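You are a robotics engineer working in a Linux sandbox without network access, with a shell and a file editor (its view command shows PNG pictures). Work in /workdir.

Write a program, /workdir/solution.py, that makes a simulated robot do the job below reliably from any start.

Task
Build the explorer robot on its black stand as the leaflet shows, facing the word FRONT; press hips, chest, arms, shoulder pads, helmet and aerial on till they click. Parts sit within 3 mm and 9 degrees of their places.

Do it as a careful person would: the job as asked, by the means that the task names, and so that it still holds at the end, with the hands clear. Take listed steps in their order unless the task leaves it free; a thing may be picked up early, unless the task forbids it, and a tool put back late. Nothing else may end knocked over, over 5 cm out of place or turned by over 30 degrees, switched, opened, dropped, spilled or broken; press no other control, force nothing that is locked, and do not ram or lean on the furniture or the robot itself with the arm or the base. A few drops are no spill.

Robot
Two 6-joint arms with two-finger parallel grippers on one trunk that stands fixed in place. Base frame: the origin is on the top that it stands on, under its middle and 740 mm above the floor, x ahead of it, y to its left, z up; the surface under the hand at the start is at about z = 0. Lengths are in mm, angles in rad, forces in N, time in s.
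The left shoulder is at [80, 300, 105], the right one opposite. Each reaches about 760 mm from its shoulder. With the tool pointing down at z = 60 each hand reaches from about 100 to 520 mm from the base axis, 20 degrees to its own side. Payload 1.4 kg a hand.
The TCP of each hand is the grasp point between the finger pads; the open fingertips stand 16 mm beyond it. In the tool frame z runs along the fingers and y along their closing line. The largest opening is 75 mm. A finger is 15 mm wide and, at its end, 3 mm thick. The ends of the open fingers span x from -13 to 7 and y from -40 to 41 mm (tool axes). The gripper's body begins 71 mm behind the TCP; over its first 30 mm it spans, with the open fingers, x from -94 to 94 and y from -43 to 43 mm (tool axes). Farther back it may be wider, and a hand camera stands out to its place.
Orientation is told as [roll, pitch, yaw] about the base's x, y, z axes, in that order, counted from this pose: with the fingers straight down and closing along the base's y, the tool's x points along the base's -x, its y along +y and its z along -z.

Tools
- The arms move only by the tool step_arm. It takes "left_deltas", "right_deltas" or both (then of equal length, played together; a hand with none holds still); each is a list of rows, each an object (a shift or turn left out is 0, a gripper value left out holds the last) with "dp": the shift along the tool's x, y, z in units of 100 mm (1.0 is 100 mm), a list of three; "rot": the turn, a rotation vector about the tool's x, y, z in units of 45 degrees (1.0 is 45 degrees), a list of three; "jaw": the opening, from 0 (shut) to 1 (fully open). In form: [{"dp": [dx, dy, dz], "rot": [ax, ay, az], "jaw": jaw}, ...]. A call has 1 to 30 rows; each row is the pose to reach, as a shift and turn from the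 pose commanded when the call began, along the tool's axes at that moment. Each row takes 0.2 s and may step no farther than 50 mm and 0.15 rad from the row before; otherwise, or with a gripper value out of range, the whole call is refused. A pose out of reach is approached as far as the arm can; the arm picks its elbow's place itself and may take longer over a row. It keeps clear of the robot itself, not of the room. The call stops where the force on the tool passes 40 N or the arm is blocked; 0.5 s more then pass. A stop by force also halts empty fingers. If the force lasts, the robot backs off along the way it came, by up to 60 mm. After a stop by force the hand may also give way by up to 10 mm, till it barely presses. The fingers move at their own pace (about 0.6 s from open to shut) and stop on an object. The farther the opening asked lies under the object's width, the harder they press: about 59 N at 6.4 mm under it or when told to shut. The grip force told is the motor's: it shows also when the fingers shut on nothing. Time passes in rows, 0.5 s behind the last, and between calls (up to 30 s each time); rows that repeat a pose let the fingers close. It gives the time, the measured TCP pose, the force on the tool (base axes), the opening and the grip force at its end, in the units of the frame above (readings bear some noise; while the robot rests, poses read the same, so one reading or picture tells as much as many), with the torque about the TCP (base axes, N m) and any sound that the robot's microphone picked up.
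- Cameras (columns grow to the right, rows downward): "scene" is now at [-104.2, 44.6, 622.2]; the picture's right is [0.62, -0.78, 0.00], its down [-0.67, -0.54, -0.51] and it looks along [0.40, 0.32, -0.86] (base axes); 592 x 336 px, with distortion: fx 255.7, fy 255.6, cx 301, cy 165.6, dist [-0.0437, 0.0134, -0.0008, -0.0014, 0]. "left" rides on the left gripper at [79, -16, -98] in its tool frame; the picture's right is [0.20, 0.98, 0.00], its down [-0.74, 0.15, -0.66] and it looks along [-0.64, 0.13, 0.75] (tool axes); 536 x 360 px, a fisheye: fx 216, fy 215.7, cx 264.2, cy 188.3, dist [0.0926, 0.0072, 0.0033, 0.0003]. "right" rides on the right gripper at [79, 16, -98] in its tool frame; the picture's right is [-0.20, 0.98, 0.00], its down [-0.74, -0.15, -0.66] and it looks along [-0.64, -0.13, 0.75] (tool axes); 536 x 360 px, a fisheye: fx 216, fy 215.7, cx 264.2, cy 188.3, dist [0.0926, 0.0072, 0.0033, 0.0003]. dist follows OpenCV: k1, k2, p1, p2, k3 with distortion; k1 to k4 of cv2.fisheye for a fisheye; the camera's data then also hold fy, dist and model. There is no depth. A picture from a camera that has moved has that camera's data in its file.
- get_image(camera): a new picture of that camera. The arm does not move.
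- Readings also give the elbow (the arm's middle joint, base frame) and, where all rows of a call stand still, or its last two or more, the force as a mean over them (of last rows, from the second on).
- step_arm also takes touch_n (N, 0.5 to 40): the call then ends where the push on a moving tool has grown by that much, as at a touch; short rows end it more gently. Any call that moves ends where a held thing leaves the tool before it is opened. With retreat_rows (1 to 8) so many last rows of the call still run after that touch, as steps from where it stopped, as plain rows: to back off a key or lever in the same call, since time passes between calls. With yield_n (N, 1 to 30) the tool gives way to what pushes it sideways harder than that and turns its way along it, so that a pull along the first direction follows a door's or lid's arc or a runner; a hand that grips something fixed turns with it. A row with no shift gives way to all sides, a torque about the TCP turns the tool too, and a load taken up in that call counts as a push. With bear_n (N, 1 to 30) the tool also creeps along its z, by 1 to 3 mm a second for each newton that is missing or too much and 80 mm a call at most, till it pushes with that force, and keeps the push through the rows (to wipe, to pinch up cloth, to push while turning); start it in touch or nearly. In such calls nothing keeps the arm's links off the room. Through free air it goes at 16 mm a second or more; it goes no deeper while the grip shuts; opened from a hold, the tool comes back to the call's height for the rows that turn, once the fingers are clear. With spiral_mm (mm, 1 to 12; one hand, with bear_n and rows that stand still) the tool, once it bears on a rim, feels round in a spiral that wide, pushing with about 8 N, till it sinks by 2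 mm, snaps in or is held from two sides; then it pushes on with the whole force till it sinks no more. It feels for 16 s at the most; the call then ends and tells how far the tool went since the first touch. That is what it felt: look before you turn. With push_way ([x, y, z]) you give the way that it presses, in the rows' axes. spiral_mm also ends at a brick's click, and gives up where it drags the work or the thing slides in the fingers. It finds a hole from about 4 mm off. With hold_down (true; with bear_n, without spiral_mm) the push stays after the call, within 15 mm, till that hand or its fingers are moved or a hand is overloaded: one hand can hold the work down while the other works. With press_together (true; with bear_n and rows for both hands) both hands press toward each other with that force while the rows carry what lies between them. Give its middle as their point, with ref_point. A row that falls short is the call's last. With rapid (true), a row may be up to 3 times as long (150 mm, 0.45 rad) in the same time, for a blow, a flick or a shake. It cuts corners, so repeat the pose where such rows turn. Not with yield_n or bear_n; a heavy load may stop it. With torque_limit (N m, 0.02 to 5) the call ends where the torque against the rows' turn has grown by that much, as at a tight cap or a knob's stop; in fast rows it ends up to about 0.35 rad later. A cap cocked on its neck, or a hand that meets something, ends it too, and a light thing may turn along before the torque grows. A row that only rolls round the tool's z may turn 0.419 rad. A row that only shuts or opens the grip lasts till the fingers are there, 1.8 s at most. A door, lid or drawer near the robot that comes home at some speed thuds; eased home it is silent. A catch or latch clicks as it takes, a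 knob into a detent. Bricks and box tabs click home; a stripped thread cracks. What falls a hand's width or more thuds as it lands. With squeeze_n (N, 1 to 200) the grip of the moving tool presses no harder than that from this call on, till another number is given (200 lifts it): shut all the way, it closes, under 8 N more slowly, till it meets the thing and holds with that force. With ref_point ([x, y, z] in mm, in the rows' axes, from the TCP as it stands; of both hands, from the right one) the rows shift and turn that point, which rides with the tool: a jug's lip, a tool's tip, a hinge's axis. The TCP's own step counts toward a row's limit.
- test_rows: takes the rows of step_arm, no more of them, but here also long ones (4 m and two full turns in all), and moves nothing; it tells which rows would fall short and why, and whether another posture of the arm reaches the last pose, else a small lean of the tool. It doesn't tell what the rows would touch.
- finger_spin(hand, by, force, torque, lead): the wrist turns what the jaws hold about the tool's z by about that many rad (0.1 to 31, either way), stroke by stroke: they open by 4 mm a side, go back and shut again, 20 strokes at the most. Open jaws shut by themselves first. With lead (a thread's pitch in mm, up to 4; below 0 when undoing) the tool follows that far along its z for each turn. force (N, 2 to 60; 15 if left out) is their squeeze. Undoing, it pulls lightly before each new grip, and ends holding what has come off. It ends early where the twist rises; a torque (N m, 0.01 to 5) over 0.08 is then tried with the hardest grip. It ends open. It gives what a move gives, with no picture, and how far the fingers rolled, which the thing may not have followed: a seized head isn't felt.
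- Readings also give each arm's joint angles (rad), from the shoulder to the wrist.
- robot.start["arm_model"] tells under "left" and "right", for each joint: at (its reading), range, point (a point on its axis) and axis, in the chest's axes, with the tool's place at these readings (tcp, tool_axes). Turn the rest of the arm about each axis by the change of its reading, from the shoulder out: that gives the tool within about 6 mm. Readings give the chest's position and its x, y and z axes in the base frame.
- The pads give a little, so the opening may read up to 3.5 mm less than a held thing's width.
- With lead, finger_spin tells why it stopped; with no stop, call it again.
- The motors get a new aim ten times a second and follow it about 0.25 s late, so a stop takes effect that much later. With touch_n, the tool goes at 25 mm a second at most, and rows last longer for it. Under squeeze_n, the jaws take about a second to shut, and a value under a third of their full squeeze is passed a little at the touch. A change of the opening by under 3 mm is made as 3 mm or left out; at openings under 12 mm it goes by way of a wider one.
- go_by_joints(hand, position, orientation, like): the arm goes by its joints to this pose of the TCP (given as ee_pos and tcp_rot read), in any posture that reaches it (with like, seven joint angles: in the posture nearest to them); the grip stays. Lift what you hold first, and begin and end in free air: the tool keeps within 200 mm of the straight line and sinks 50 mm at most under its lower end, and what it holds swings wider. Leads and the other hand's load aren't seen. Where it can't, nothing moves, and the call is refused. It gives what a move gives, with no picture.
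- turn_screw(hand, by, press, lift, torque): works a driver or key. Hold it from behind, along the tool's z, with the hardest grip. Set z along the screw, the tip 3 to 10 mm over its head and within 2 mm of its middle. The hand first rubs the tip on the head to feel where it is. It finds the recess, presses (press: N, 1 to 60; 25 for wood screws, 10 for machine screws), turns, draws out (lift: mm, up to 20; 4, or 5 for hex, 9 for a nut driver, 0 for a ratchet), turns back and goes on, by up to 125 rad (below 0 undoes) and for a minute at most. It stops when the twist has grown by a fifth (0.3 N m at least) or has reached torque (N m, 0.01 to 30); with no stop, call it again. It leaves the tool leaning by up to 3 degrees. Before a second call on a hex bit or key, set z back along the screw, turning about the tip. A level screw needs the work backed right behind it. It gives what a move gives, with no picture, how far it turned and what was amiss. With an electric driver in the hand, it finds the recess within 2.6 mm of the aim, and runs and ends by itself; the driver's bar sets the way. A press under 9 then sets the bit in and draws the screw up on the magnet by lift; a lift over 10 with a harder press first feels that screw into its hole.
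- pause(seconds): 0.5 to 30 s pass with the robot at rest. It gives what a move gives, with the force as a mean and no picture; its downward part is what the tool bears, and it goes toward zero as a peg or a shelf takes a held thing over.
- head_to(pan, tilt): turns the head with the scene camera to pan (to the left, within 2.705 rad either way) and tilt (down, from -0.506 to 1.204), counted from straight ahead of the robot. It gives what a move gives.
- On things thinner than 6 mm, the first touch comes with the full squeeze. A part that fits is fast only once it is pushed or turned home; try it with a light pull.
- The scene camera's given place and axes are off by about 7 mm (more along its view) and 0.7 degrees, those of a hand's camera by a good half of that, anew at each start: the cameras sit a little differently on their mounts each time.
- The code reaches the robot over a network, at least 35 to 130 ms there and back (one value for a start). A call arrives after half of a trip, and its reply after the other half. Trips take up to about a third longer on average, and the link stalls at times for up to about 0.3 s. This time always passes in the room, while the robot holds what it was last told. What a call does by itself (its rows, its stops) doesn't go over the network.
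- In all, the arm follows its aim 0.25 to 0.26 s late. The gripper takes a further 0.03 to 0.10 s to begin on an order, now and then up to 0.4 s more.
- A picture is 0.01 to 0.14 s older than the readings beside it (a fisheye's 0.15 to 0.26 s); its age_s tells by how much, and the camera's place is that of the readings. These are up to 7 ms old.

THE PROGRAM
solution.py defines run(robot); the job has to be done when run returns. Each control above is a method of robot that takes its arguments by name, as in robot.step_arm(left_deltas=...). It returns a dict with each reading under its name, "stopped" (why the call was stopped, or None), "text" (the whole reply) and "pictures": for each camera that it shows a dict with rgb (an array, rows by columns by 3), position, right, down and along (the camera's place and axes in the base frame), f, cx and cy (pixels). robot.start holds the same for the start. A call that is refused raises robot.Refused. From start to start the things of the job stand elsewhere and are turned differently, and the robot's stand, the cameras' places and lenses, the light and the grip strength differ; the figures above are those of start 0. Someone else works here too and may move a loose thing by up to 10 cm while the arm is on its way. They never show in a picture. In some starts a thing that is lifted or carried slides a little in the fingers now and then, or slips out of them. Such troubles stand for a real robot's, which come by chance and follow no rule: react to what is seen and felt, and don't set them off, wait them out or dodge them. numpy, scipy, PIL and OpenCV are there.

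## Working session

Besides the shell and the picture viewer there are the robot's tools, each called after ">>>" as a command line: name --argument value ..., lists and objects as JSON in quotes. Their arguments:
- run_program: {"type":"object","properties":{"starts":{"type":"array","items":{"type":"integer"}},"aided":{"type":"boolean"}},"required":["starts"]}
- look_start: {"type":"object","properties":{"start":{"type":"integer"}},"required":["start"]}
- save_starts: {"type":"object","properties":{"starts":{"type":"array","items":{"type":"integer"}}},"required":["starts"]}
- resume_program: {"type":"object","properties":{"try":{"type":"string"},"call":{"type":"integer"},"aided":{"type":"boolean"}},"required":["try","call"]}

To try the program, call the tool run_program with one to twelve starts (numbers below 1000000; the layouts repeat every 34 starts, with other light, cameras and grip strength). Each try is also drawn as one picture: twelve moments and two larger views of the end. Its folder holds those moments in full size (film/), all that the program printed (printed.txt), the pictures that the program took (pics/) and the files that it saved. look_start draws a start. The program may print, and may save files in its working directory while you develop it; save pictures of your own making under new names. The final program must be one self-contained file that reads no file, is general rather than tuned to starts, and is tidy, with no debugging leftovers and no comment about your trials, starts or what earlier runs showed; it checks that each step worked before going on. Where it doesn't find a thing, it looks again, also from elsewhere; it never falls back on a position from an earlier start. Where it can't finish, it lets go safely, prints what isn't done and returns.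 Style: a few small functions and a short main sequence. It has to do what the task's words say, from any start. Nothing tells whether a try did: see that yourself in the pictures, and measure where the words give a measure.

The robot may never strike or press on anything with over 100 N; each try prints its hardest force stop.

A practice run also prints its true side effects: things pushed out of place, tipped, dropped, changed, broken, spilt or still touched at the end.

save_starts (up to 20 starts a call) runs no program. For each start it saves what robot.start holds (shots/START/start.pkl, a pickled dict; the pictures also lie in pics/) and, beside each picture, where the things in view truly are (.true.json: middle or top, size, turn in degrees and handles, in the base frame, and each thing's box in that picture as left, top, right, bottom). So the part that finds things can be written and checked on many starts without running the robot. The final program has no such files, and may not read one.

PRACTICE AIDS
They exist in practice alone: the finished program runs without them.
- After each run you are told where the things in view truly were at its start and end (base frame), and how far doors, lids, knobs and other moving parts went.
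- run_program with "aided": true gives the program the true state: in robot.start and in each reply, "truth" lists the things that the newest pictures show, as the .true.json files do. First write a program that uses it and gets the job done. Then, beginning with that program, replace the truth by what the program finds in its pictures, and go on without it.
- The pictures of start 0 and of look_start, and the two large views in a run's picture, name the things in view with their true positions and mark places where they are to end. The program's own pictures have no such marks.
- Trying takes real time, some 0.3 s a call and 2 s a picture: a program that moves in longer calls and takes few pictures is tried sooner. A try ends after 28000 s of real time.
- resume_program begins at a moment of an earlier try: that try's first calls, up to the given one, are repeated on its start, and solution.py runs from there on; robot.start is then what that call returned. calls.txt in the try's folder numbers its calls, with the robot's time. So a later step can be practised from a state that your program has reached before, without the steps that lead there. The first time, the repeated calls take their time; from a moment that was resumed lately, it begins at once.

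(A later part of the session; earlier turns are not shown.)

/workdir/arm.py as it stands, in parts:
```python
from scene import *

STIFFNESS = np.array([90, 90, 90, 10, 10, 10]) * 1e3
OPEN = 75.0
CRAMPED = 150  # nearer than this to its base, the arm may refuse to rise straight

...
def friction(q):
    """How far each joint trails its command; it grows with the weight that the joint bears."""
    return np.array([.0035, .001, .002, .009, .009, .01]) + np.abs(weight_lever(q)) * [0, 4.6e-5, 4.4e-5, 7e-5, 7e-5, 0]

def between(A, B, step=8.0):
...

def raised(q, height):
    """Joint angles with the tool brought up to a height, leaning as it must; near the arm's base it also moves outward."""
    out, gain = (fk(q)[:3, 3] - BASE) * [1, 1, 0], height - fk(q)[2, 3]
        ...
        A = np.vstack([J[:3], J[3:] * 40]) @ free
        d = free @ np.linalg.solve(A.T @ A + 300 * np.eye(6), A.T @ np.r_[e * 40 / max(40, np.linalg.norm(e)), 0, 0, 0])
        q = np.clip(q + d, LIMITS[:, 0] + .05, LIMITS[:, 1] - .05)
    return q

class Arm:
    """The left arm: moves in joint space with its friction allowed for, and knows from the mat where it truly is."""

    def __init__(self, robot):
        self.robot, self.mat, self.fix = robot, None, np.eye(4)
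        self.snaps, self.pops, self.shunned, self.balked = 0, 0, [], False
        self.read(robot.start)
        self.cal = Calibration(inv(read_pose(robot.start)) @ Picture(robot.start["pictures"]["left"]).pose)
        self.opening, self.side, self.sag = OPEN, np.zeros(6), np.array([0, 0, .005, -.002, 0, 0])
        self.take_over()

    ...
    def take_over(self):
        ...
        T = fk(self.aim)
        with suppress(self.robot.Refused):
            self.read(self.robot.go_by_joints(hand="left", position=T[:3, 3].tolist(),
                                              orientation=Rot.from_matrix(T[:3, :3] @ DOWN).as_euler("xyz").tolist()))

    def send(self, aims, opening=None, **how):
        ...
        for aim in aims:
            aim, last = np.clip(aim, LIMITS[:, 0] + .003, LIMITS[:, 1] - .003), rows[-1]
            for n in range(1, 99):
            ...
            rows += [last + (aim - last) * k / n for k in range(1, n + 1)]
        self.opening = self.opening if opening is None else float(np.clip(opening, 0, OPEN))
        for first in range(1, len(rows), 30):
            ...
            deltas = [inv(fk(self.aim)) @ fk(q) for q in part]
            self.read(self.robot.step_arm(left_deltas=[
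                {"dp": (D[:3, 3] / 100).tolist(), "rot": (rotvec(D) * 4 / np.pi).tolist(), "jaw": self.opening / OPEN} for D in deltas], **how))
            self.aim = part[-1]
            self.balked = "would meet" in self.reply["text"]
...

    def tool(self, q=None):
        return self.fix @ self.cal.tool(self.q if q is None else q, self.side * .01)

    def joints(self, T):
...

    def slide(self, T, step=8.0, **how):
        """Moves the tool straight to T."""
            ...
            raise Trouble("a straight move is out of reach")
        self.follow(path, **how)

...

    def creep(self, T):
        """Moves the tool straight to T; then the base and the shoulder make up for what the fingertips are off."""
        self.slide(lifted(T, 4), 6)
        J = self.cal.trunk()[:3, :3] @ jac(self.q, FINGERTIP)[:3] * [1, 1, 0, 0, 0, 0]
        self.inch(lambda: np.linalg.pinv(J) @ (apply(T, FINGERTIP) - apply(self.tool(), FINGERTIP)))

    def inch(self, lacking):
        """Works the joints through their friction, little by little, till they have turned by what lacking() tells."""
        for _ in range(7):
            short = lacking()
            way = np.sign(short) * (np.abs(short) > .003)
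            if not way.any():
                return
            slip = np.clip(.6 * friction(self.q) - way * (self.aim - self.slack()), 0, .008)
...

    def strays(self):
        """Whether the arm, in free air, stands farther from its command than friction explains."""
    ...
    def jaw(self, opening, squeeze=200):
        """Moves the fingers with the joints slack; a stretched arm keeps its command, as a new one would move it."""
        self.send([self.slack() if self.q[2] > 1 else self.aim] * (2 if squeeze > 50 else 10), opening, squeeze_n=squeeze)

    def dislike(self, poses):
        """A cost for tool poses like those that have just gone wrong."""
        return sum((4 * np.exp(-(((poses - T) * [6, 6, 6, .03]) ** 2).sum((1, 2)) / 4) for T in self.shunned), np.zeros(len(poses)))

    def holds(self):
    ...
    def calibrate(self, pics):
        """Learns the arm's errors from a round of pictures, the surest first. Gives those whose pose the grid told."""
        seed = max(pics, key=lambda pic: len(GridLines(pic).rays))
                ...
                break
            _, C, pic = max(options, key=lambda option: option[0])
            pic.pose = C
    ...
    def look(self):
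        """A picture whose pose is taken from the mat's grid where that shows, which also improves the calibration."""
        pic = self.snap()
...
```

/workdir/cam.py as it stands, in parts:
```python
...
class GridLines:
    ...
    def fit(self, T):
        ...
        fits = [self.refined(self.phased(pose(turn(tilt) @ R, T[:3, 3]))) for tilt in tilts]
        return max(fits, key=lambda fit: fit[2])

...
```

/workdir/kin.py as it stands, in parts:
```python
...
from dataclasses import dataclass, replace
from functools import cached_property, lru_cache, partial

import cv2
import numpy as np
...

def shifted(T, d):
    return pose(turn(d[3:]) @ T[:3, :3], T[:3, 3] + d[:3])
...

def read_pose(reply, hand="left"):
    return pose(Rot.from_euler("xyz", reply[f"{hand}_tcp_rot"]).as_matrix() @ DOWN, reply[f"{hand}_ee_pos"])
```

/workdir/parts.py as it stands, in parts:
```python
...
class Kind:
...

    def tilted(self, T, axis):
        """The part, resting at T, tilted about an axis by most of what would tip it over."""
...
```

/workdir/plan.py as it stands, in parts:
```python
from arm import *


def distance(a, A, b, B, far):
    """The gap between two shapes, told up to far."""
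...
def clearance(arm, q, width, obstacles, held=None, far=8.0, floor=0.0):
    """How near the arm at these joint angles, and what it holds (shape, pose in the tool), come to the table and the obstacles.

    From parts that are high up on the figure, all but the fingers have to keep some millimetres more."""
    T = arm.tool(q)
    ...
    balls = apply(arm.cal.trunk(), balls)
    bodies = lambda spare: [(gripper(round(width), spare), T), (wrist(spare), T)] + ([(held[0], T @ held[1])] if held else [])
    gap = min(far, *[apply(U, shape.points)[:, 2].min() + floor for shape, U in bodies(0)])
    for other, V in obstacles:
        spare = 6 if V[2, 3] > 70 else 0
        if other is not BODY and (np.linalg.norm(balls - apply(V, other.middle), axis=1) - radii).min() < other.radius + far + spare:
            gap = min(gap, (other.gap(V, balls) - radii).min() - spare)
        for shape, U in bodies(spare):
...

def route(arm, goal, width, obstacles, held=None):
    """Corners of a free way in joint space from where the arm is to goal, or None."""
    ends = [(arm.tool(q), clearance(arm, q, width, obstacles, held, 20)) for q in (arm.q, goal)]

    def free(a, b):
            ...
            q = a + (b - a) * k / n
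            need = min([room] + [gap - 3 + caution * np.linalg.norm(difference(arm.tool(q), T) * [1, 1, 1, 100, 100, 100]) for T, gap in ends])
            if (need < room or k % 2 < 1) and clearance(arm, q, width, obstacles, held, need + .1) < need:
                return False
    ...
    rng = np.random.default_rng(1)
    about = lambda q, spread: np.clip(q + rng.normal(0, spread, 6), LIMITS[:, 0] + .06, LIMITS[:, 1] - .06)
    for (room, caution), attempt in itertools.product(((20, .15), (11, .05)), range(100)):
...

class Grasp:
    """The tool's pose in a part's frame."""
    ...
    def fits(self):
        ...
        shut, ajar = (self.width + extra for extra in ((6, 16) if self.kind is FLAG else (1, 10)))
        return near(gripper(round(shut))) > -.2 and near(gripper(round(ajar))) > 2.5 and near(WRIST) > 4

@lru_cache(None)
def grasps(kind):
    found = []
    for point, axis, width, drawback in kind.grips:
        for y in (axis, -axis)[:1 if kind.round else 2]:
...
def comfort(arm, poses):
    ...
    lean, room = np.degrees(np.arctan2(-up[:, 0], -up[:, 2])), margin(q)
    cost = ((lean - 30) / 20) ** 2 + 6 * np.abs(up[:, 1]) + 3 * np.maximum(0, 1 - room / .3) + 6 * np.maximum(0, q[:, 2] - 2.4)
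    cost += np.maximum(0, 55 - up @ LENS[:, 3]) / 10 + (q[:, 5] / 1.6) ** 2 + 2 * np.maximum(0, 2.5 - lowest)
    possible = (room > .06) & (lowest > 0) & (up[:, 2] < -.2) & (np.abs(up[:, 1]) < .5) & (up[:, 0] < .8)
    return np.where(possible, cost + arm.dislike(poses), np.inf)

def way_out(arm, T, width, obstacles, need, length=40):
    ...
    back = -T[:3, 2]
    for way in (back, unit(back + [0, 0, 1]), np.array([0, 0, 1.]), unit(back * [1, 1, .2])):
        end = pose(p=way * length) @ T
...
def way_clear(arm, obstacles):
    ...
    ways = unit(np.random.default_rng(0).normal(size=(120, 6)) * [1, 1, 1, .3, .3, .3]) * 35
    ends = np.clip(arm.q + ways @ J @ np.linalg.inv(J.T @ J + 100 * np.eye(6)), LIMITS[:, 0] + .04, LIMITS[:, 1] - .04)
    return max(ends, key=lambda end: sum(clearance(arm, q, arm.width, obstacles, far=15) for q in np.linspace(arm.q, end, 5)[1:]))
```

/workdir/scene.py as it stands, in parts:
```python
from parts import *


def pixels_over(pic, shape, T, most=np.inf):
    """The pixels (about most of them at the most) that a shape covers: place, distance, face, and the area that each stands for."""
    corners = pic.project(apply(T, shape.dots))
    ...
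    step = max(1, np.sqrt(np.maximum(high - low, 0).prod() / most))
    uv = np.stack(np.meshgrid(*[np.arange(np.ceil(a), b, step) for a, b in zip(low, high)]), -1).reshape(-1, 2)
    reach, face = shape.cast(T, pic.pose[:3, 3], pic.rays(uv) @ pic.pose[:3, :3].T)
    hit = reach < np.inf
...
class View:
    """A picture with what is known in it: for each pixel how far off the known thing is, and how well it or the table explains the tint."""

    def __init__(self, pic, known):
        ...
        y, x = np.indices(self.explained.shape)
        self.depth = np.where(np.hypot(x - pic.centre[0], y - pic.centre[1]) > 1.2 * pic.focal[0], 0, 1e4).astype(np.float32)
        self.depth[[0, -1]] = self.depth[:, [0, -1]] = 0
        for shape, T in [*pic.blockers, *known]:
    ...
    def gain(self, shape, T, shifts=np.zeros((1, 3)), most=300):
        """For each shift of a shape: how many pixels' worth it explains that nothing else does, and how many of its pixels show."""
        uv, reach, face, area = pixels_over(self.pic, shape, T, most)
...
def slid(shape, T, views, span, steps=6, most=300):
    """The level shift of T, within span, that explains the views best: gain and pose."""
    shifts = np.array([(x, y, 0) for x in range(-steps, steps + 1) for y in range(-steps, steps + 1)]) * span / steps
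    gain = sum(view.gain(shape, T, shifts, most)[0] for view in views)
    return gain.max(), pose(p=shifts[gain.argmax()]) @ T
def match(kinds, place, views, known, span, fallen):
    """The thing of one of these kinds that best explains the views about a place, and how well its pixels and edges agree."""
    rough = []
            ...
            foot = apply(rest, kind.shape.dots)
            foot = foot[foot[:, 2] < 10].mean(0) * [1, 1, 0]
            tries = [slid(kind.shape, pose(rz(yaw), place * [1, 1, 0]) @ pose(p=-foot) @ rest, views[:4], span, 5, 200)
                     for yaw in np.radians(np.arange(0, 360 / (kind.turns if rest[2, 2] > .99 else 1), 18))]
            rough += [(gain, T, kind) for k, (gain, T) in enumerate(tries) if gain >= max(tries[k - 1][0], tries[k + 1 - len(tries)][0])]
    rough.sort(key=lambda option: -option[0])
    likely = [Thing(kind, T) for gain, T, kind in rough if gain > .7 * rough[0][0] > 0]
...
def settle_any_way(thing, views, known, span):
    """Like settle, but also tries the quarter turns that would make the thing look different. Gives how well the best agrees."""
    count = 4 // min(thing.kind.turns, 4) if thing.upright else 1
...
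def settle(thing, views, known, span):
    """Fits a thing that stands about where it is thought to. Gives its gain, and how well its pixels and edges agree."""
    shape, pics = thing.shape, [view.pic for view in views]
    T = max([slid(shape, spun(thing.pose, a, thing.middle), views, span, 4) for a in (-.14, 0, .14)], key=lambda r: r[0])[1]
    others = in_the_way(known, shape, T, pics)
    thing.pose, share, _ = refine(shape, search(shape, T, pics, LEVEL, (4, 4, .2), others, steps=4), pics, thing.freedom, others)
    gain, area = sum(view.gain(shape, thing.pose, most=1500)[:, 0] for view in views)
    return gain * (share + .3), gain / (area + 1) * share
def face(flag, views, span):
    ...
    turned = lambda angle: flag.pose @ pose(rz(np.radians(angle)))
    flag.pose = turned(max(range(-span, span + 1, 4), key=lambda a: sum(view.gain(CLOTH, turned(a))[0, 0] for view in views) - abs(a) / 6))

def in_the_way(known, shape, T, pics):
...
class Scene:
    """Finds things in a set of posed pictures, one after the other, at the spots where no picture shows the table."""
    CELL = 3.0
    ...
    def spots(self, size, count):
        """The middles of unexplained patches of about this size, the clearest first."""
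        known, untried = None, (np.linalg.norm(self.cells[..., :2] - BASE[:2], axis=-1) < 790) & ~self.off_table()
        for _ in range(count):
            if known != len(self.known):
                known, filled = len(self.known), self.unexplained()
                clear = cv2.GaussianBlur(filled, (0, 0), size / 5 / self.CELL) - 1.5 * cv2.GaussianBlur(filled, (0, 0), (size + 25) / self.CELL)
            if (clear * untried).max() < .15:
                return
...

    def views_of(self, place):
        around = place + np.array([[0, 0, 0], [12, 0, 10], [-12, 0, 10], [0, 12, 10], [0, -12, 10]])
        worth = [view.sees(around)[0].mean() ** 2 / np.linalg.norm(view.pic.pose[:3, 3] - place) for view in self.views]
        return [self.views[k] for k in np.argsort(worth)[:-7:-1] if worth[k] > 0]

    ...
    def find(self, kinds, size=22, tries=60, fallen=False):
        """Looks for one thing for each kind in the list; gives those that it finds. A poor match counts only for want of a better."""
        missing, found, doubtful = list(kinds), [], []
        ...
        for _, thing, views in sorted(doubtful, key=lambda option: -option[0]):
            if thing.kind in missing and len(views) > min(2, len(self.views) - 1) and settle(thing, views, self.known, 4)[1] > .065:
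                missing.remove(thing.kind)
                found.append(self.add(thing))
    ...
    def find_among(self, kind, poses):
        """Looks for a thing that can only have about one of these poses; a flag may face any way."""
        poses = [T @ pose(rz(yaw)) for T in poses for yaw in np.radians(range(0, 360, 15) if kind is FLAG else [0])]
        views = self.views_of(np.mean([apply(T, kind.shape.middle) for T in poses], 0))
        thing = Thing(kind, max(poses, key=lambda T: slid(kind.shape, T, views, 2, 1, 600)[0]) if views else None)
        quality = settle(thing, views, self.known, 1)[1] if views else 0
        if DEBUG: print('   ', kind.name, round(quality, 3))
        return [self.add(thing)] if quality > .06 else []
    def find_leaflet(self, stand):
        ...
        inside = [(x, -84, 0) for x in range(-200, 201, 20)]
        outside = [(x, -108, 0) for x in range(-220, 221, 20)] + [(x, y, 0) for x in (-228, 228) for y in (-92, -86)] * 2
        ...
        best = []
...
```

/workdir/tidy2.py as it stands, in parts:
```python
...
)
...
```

```bash
cd /workdir && cat > tidy3.py <<'E'
from ed import sub
def S(f,*pairs):
    for a,b in zip(pairs[::2],pairs[1::2]): sub(f,a,b)
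S('scene.py',
'''from parts import *

''','''from parts import *

# ---------------------------------------------------------------- finding things in pictures
''',
'''"""The pixels (about most of them at the most) that a shape covers: place, distance, face, and the area that each stands for."""''',
'''"""The pixels that a shape covers, thinned out to about most: place, distance, face, and the area of each."""''',
'''    uv = np.stack(np.meshgrid(*[np.arange(np.ceil(a), b, step) for a, b in zip(low, high)]), -1).reshape(-1, 2)
''','''    uv = np.stack(np.meshgrid(*[np.arange(np.ceil(a), b, step) for a, b in zip(low, high)]), -1).reshape(-1, 2)
''',
'''"""A picture with what is known in it: for each pixel how far off the known thing is, and how well it or the table explains the tint."""''',
'''"""A picture with, for each pixel, how far off a known thing is and how well it or the table explains the tint."""''',
'''        self.depth = np.where(np.hypot(x - pic.centre[0], y - pic.centre[1]) > 1.2 * pic.focal[0], 0, 1e4).astype(np.float32)
''','''        rim = np.hypot(x - pic.centre[0], y - pic.centre[1]) > 1.2 * pic.focal[0]
        self.depth = np.where(rim, 0, 1e4).astype(np.float32)
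''',
'''"""For each shift of a shape: how many pixels' worth it explains that nothing else does, and how many of its pixels show."""''',
'''"""For each shift of a shape: how many pixels it explains that nothing else does, and how many of it show."""''',
'''    shifts = np.array([(x, y, 0) for x in range(-steps, steps + 1) for y in range(-steps, steps + 1)]) * span / steps
''','''    shifts = np.array([(x, y, 0) for x, y in itertools.product(range(-steps, steps + 1), repeat=2)]) * span / steps
''',
'''"""The thing of one of these kinds that best explains the views about a place, and how well its pixels and edges agree."""''',
'''"""The thing of one of these kinds that best explains the views about a place, and how well it agrees with them."""''',
'''            foot = foot[foot[:, 2] < 10].mean(0) * [1, 1, 0]
            tries = [slid(kind.shape, pose(rz(yaw), place * [1, 1, 0]) @ pose(p=-foot) @ rest, views[:4], span, 5, 200)
                     for yaw in np.radians(np.arange(0, 360 / (kind.turns if rest[2, 2] > .99 else 1), 18))]
            rough += [(gain, T, kind) for k, (gain, T) in enumerate(tries) if gain >= max(tries[k - 1][0], tries[k + 1 - len(tries)][0])]
''','''            centred = pose(p=-foot[foot[:, 2] < 10].mean(0) * [1, 1, 0]) @ rest
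            tries = [slid(kind.shape, pose(rz(yaw), place * [1, 1, 0]) @ centred, views[:4], span, 5, 200)
                     for yaw in kind.yaws(rest, 18)]
            rough += [(gain, T, kind) for k, (gain, T) in enumerate(tries)
                      if gain >= max(tries[k - 1][0], tries[k + 1 - len(tries)][0])]
''',
'''"""Like settle, but also tries the quarter turns that would make the thing look different. Gives how well the best agrees."""''',
'''"""Like settle, but also tries the quarter turns that look different. Gives how well the best agrees."""''',
'''"""Fits a thing that stands about where it is thought to. Gives its gain, and how well its pixels and edges agree."""''',
'''"""Fits a thing that stands about where it is thought to. Gives its gain, and how well pixels and edges agree."""''',
'''    T = max([slid(shape, spun(thing.pose, a, thing.middle), views, span, 4) for a in (-.14, 0, .14)], key=lambda r: r[0])[1]
    others = in_the_way(known, shape, T, pics)
    thing.pose, share, _ = refine(shape, search(shape, T, pics, LEVEL, (4, 4, .2), others, steps=4), pics, thing.freedom, others)
''','''    tries = [slid(shape, spun(thing.pose, angle, thing.middle), views, span, 4) for angle in (-.14, 0, .14)]
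    T = max(tries, key=first)[1]
    others = in_the_way(known, shape, T, pics)
    T = search(shape, T, pics, LEVEL, (4, 4, .2), others, steps=4)
    thing.pose, share, _ = refine(shape, T, pics, thing.freedom, others)
''',
'''    flag.pose = turned(max(range(-span, span + 1, 4), key=lambda a: sum(view.gain(CLOTH, turned(a))[0, 0] for view in views) - abs(a) / 6))
''','''    gain = lambda angle: sum(view.gain(CLOTH, turned(angle))[0, 0] for view in views) - abs(angle) / 6
    flag.pose = turned(max(range(-span, span + 1, 4), key=gain))
''',
'''"""Finds things in a set of posed pictures, one after the other, at the spots where no picture shows the table."""''',
'''"""Finds things in a set of pictures, one after the other, at the spots where no picture shows the table."""''',
'''        known, untried = None, (np.linalg.norm(self.cells[..., :2] - BASE[:2], axis=-1) < 790) & ~self.off_table()
''','''        known, untried = None, (np.linalg.norm(self.cells[..., :2] - BASE[:2], axis=-1) < 790) & ~self.off_table()
''',
'''                clear = cv2.GaussianBlur(filled, (0, 0), size / 5 / self.CELL) - 1.5 * cv2.GaussianBlur(filled, (0, 0), (size + 25) / self.CELL)
''','''                inner, outer = (cv2.GaussianBlur(filled, (0, 0), blur / self.CELL) for blur in (size / 5, size + 25))
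                clear = inner - 1.5 * outer
''',
'''        worth = [view.sees(around)[0].mean() ** 2 / np.linalg.norm(view.pic.pose[:3, 3] - place) for view in self.views]
''','''        worth = [v.sees(around)[0].mean() ** 2 / np.linalg.norm(v.pic.pose[:3, 3] - place) for v in self.views]
''',
'''    def views_of(self, place):
''','''    def views_of(self, place):
        """The few views that show a place best."""
''',
'''"""Looks for one thing for each kind in the list; gives those that it finds. A poor match counts only for want of a better."""''',
'''"""Finds one thing for each kind in the list, if it can. A poor match counts only for want of a better."""''',
'''            if thing.kind in missing and len(views) > min(2, len(self.views) - 1) and settle(thing, views, self.known, 4)[1] > .065:
''','''            well_seen = len(views) > min(2, len(self.views) - 1)
            if thing.kind in missing and well_seen and settle(thing, views, self.known, 4)[1] > .065:
''',
'''        poses = [T @ pose(rz(yaw)) for T in poses for yaw in np.radians(range(0, 360, 15) if kind is FLAG else [0])]
''','''        poses = [T @ pose(rz(yaw)) for T in poses for yaw in np.radians(range(0, 360, 15) if kind is FLAG else [0])]
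''',
'''        thing = Thing(kind, max(poses, key=lambda T: slid(kind.shape, T, views, 2, 1, 600)[0]) if views else None)
        quality = settle(thing, views, self.known, 1)[1] if views else 0
''','''        if not views:
            return []
        thing = Thing(kind, max(poses, key=lambda T: slid(kind.shape, T, views, 2, 1, 600)[0]))
        quality = settle(thing, views, self.known, 1)[1]
''',
'''        outside = [(x, -108, 0) for x in range(-220, 221, 20)] + [(x, y, 0) for x in (-228, 228) for y in (-92, -86)] * 2
''','''        outside = [(x, -108, 0) for x in range(-220, 221, 20)]
        outside += [(x, y, 0) for x in (-228, 228) for y in (-92, -86)] * 2
''',
'''        for span in (24, 8):
            T = search(LEAFLET.shape, T, pics, LEVEL @ np.kron(np.eye(2), T[:3, :3].T), (span, span / 2, span / 600), [(stand.shape, stand.pose)])
        T, share, _ = refine(LEAFLET.shape, T, pics, STANDING, [(stand.shape, stand.pose)])
        if DEBUG: print('leaflet', score, share)
''','''        others = [(stand.shape, stand.pose)]
        for span in (24, 8):
            axes = LEVEL @ np.kron(np.eye(2), T[:3, :3].T)
            T = search(LEAFLET.shape, T, pics, axes, (span, span / 2, span / 600), others)
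        T = refine(LEAFLET.shape, T, pics, STANDING, others)[0]
''')
S('kin.py','from functools import cached_property, lru_cache, partial\n','from functools import cached_property, lru_cache, partial\nfrom operator import itemgetter\n')
s=open('scene.py').read().replace('key=first','key=itemgetter(0)'); open('scene.py','w').write(s)
S('cam.py','key=lambda fit: fit[2]','key=itemgetter(2)')
S('parts.py','''    def tilted(self''','''    def yaws(self, rest, step):
        """The turns, so many degrees apart, in which it looks different when it rests thus."""
        return np.radians(np.arange(0, 360 / (self.turns if rest[2, 2] > .99 else 1), step))

    def tilted(self''')
S('arm.py',
'''from scene import *

''','''from scene import *

# ---------------------------------------------------------------- the arm

''',
'STIFFNESS = np.array([90, 90, 90, 10, 10, 10]) * 1e3','STIFFNESS = np.array([90, 90, 90, 10, 10, 10]) * 1e3  # of the joints, in N mm for a radian',
'key=lambda option: option[0])','key=itemgetter(0))',
'''    return np.array([.0035, .001, .002, .009, .009, .01]) + np.abs(weight_lever(q)) * [0, 4.6e-5, 4.4e-5, 7e-5, 7e-5, 0]
''','''    unloaded = np.array([.0035, .001, .002, .009, .009, .01])
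    return unloaded + np.abs(weight_lever(q)) * [0, 4.6e-5, 4.4e-5, 7e-5, 7e-5, 0]
''',
'''def raised(q, height):
    """Joint angles with the tool brought up to a height, leaning as it must; near the arm's base it also moves outward."""''',
'''def in_steps(start, end):
    """Joint angles on the way from start (left out) to end, each near enough to the one before to make a row."""
    for n in range(1, 99):
        way = [start + (end - start) * k / n for k in range(n + 1)]
        steps = np.array([difference(fk(a), fk(b)) for a, b in zip(way, way[1:])]).reshape(n, 2, 3)
        gentle = min(end[2], start[2]) > .65 or abs(end[2] - start[2]) < .035 * n
        if gentle and (np.linalg.norm(steps, axis=-1) < [48, .145]).all():
            break
    return way[1:]

def raised(q, height):
    """Joint angles with the tool brought up to a height, leaning as it must; near the base it also moves outward."""''',
'''        d = free @ np.linalg.solve(A.T @ A + 300 * np.eye(6), A.T @ np.r_[e * 40 / max(40, np.linalg.norm(e)), 0, 0, 0])
''','''        d = free @ np.linalg.solve(A.T @ A + 300 * np.eye(6), A[:3].T @ (e * 40 / max(40, np.linalg.norm(e))))
''',
'''"""The left arm: moves in joint space with its friction allowed for, and knows from the mat where it truly is."""''',
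'''"""The left arm: moves by its joints with their friction allowed for, and knows from the mat where it truly is."""''',
'''        self.robot, self.mat, self.fix = robot, None, np.eye(4)
        self.snaps, self.pops, self.shunned, self.balked = 0, 0, [], False
        self.read(robot.start)
''','''        self.robot, self.mat, self.mat_colour = robot, None, None
        self.fix = np.eye(4)  # what the last picture has shown the calibration to be off by
        self.side = np.zeros(6)  # the way that each joint was last driven
        self.shunned = []  # tool poses that have gone wrong in this step
        self.opening, self.snaps, self.pops, self.balked = OPEN, 0, 0, False
        self.read(robot.start)
''',
'''        self.opening, self.side, self.sag = OPEN, np.zeros(6), np.array([0, 0, .005, -.002, 0, 0])
''','',
'OPEN = 75.0\n','SAG = np.array([0, 0, .005, -.002, 0, 0])\nOPEN = 75.0\n',
'''        with suppress(self.robot.Refused):
            self.read(self.robot.go_by_joints(hand="left", position=T[:3, 3].tolist(),
                                              orientation=Rot.from_matrix(T[:3, :3] @ DOWN).as_euler("xyz").tolist()))
''','''        angles = Rot.from_matrix(T[:3, :3] @ DOWN).as_euler("xyz")
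        with suppress(self.robot.Refused):
            self.read(self.robot.go_by_joints(hand="left", position=T[:3, 3].tolist(), orientation=angles.tolist()))
''')
t=open('arm.py').read()
a,b=t.index('            aim, last = np.clip(aim'),t.index('        self.opening = self.opening if')
t=t[:a]+'            rows += in_steps(rows[-1], np.clip(aim, LIMITS[:, 0] + .003, LIMITS[:, 1] - .003))\n'+t[b:]
a,b=t.index('    def creep'),t.index('    def strays')
t=t[:a]+'''    def creep(self, T):
        """Moves the tool straight to T; base and shoulder then inch through their friction till the tips are there."""
        self.slide(lifted(T, 4), 6)
        J = self.cal.trunk()[:3, :3] @ jac(self.q, FINGERTIP)[:3] * [1, 1, 0, 0, 0, 0]
        for _ in range(7):
            short = np.linalg.pinv(J) @ (apply(T, FINGERTIP) - apply(self.tool(), FINGERTIP))
            way = np.sign(short) * (np.abs(short) > .003)
            if not way.any():
                return
            slip = np.clip(.6 * friction(self.q) - way * (self.aim - self.slack()), 0, .008)
            self.send([self.aim + way * (np.minimum(np.abs(short), .012) + slip)] * 3)

'''+t[b:]
t=t.replace('self.sag','SAG')
open('arm.py','w').write(t)
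S('arm.py',
'''            self.read(self.robot.step_arm(left_deltas=[
                {"dp": (D[:3, 3] / 100).tolist(), "rot": (rotvec(D) * 4 / np.pi).tolist(), "jaw": self.opening / OPEN} for D in deltas], **how))
''','''            deltas = [{"dp": (D[:3, 3] / 100).tolist(), "rot": (rotvec(D) * 4 / np.pi).tolist(),
                       "jaw": self.opening / OPEN} for D in deltas]
            self.read(self.robot.step_arm(left_deltas=deltas, **how))
''',
'''driven - SAG); last = q
''','''driven - SAG)
            last = q
''',
'''    def tool(self, q=None):
''','''    def tool(self, q=None):
        """The tool's true pose, now or at other joint angles."""
''',
'''    def slide(self, T, step=8.0, **how):''','''    def slide(self, T, step=8.0):''','self.follow(path, **how)','self.follow(path)',
'''        self.send([self.slack() if self.q[2] > 1 else self.aim] * (2 if squeeze > 50 else 10), opening, squeeze_n=squeeze)
''','''        aim = self.slack() if self.q[2] > 1 else self.aim
        self.send([aim] * (2 if squeeze > 50 else 10), opening, squeeze_n=squeeze)
''',
'''"""Moves the fingers with the joints slack; a stretched arm keeps its command, as a new one would move it."""''','''"""Moves the fingers with the joints slack; a stretched arm keeps its command, as a new one would move it."""''',
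'''        return sum((4 * np.exp(-(((poses - T) * [6, 6, 6, .03]) ** 2).sum((1, 2)) / 4) for T in self.shunned), np.zeros(len(poses)))
''','''        apart = [(((poses - T) * [6, 6, 6, .03]) ** 2).sum((1, 2)) for T in self.shunned]
        return sum((4 * np.exp(-squares / 4) for squares in apart), np.zeros(len(poses)))
''',
'''"""Learns the arm's errors from a round of pictures, the surest first. Gives those whose pose the grid told."""''',
'''"""Learns the arm's errors from some pictures, the surest first. Gives those whose pose the grid told."""''',
'''"""A picture whose pose is taken from the mat's grid where that shows, which also improves the calibration."""''',
'''"""A picture whose pose is taken from the mat's grid where that shows, which also betters the calibration."""''')
S('plan.py',
'''from arm import *

''','''from arm import *

# ---------------------------------------------------------------- clearance, free ways and grasps
''',
'''    """How near the arm at these joint angles, and what it holds (shape, pose in the tool), come to the table and the obstacles.

    From parts that are high up on the figure, all but the fingers have to keep some millimetres more."""''',
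'''    """How near the arm at these joint angles, with what it holds (shape, pose in the tool), comes to the obstacles.

    The table counts as lying deeper by floor. From parts high up on the figure, all but the fingers keep more room."""''',
'''    bodies = lambda spare: [(gripper(round(width), spare), T), (wrist(spare), T)] + ([(held[0], T @ held[1])] if held else [])
''','''    load = [(held[0], T @ held[1])] if held else []
    bodies = lambda spare: [(gripper(round(width), spare), T), (wrist(spare), T), *load]
''',
'''        if other is not BODY and (np.linalg.norm(balls - apply(V, other.middle), axis=1) - radii).min() < other.radius + far + spare:
''','''        nearest = (np.linalg.norm(balls - apply(V, other.middle), axis=1) - radii).min()
        if other is not BODY and nearest < other.radius + far + spare:
''',
'''def route(arm, goal, width, obstacles, held=None):
    """Corners of a free way in joint space from where the arm is to goal, or None."""
''','''def ways_between(start, goal, rng):
    """Corners of ways in joint space: up, across and down at some heights, and then with detours of all sorts."""
    about = lambda q, spread: np.clip(q + rng.normal(0, spread, 6), LIMITS[:, 0] + .06, LIMITS[:, 1] - .06)
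    for height in (0, 90, 130, 180, 240, 300, 360):
        yield [start, raised(start, height), raised(goal, height), goal]
    for detour in ("end", "start", "middle") * 31:
        height = rng.uniform(100, 380)
        up, down = raised(start, height), raised(goal, height)
        if detour == "middle":
            yield [start, *[up] * rng.integers(2), about((up + down) / 2, .25), *[down] * rng.integers(2), goal]
        elif detour == "end":
            beside = about(goal, .08)
            yield [start, up, raised(beside, height), beside, goal]
        else:
            beside = about(start, .08)
            yield [start, beside, raised(beside, height), down, goal]

def route(arm, goal, width, obstacles, held=None):
    """Corners of a free way from where the arm is to goal, or None. It needs less room near its two ends."""
''',
'''            need = min([room] + [gap - 3 + caution * np.linalg.norm(difference(arm.tool(q), T) * [1, 1, 1, 100, 100, 100]) for T, gap in ends])
''','''            need = min(room, *[gap - 3 + caution * apart(arm.tool(q), T, 100) for T, gap in ends])
''')
t=open('plan.py').read()
a,b=t.index('    about = lambda q, spread',t.index('def route')),t.index('class Grasp')
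t=t[:a]+'''    for room, caution in ((20, .15), (11, .05)):
        for way in ways_between(arm.q, goal, rng):
            if all(free(a, b) for a, b in zip(way, way[1:])):
                for k in range(len(way) - 2, 0, -1):
                    if free(way[k - 1], way[k + 1]):
                        del way[k]
                return way[1:]

'''+t[b:]
open('plan.py','w').write(t)
S('kin.py','def shifted(T, d):','''def apart(A, B, lever):
    """How far apart two poses are, with a radian counted as lever."""
    return np.linalg.norm(difference(A, B) * np.repeat([1, lever], 3))


def shifted(T, d):''')
S('arm.py','''        apart = [(((poses''','''        squares = [(((poses''','(4 * np.exp(-squares / 4) for squares in apart)','(4 * np.exp(-square / 4) for square in squares)')
S('plan.py',
'''        return near(gripper(round(shut))) > -.2 and near(gripper(round(ajar))) > 2.5 and near(WRIST) > 4
''','''        return near(gripper(round(shut))) > -.2 and near(gripper(round(ajar))) > 2.5 and near(WRIST) > 4
''',
'''def grasps(kind):
''','''def grasps(kind):
    """Each grip of a kind, with the tool at every lean and the part more or less deep between the fingers."""
''',
'''    cost = ((lean - 30) / 20) ** 2 + 6 * np.abs(up[:, 1]) + 3 * np.maximum(0, 1 - room / .3) + 6 * np.maximum(0, q[:, 2] - 2.4)
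    cost += np.maximum(0, 55 - up @ LENS[:, 3]) / 10 + (q[:, 5] / 1.6) ** 2 + 2 * np.maximum(0, 2.5 - lowest)
''','''    cost = ((lean - 30) / 20) ** 2 + 6 * np.abs(up[:, 1])
    cost += 3 * np.maximum(0, 1 - room / .3) + 6 * np.maximum(0, q[:, 2] - 2.4) + (q[:, 5] / 1.6) ** 2
    cost += np.maximum(0, 55 - up @ LENS[:, 3]) / 10 + 2 * np.maximum(0, 2.5 - lowest)
''',
'unit(back + [0, 0, 1]), np.array([0, 0, 1.]), unit','unit(back + Z), Z, unit',
'''    ends = np.clip(arm.q + ways @ J @ np.linalg.inv(J.T @ J + 100 * np.eye(6)), LIMITS[:, 0] + .04, LIMITS[:, 1] - .04)
    return max(ends, key=lambda end: sum(clearance(arm, q, arm.width, obstacles, far=15) for q in np.linspace(arm.q, end, 5)[1:]))
''','''    ends = within_limits(arm.q + ways @ J @ np.linalg.inv(J.T @ J + 100 * np.eye(6)), .04)
    room = lambda end: sum(clearance(arm, q, arm.width, obstacles, far=15) for q in np.linspace(arm.q, end, 5)[1:])
    return max(ends, key=room)
''',
'np.clip(q + rng.normal(0, spread, 6), LIMITS[:, 0] + .06, LIMITS[:, 1] - .06)','within_limits(q + rng.normal(0, spread, 6), .06)')
S('arm.py','np.clip(q + d, LIMITS[:, 0] + .05, LIMITS[:, 1] - .05)','within_limits(q + d, .05)','np.clip(aim, LIMITS[:, 0] + .003, LIMITS[:, 1] - .003)','within_limits(aim, .003)')
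S('kin.py','def read_pose(','''def within_limits(q, room):
    return np.clip(q, LIMITS[:, 0] + room, LIMITS[:, 1] - room)


def read_pose(''')
E
python3 tidy3.py && python3 build.py /tmp/built3.py; cat /tmp/rp47.txt /tmp/rp68.txt; awk 'length>120 && !/note\(/ {print FILENAME":"FNR": "$0}' scene.py arm.py plan.py parts.py
```

```text
2439 lines
step 2: the boot or a part near it is not where it was
step 10: the grip on the aerial is wrong
step 18: stopped in row 14 (left hand): the held thing left the tool; the commanded pose is now the measured one
the explorer robot is built
66 47 same 733 of 733 cpu 321
```

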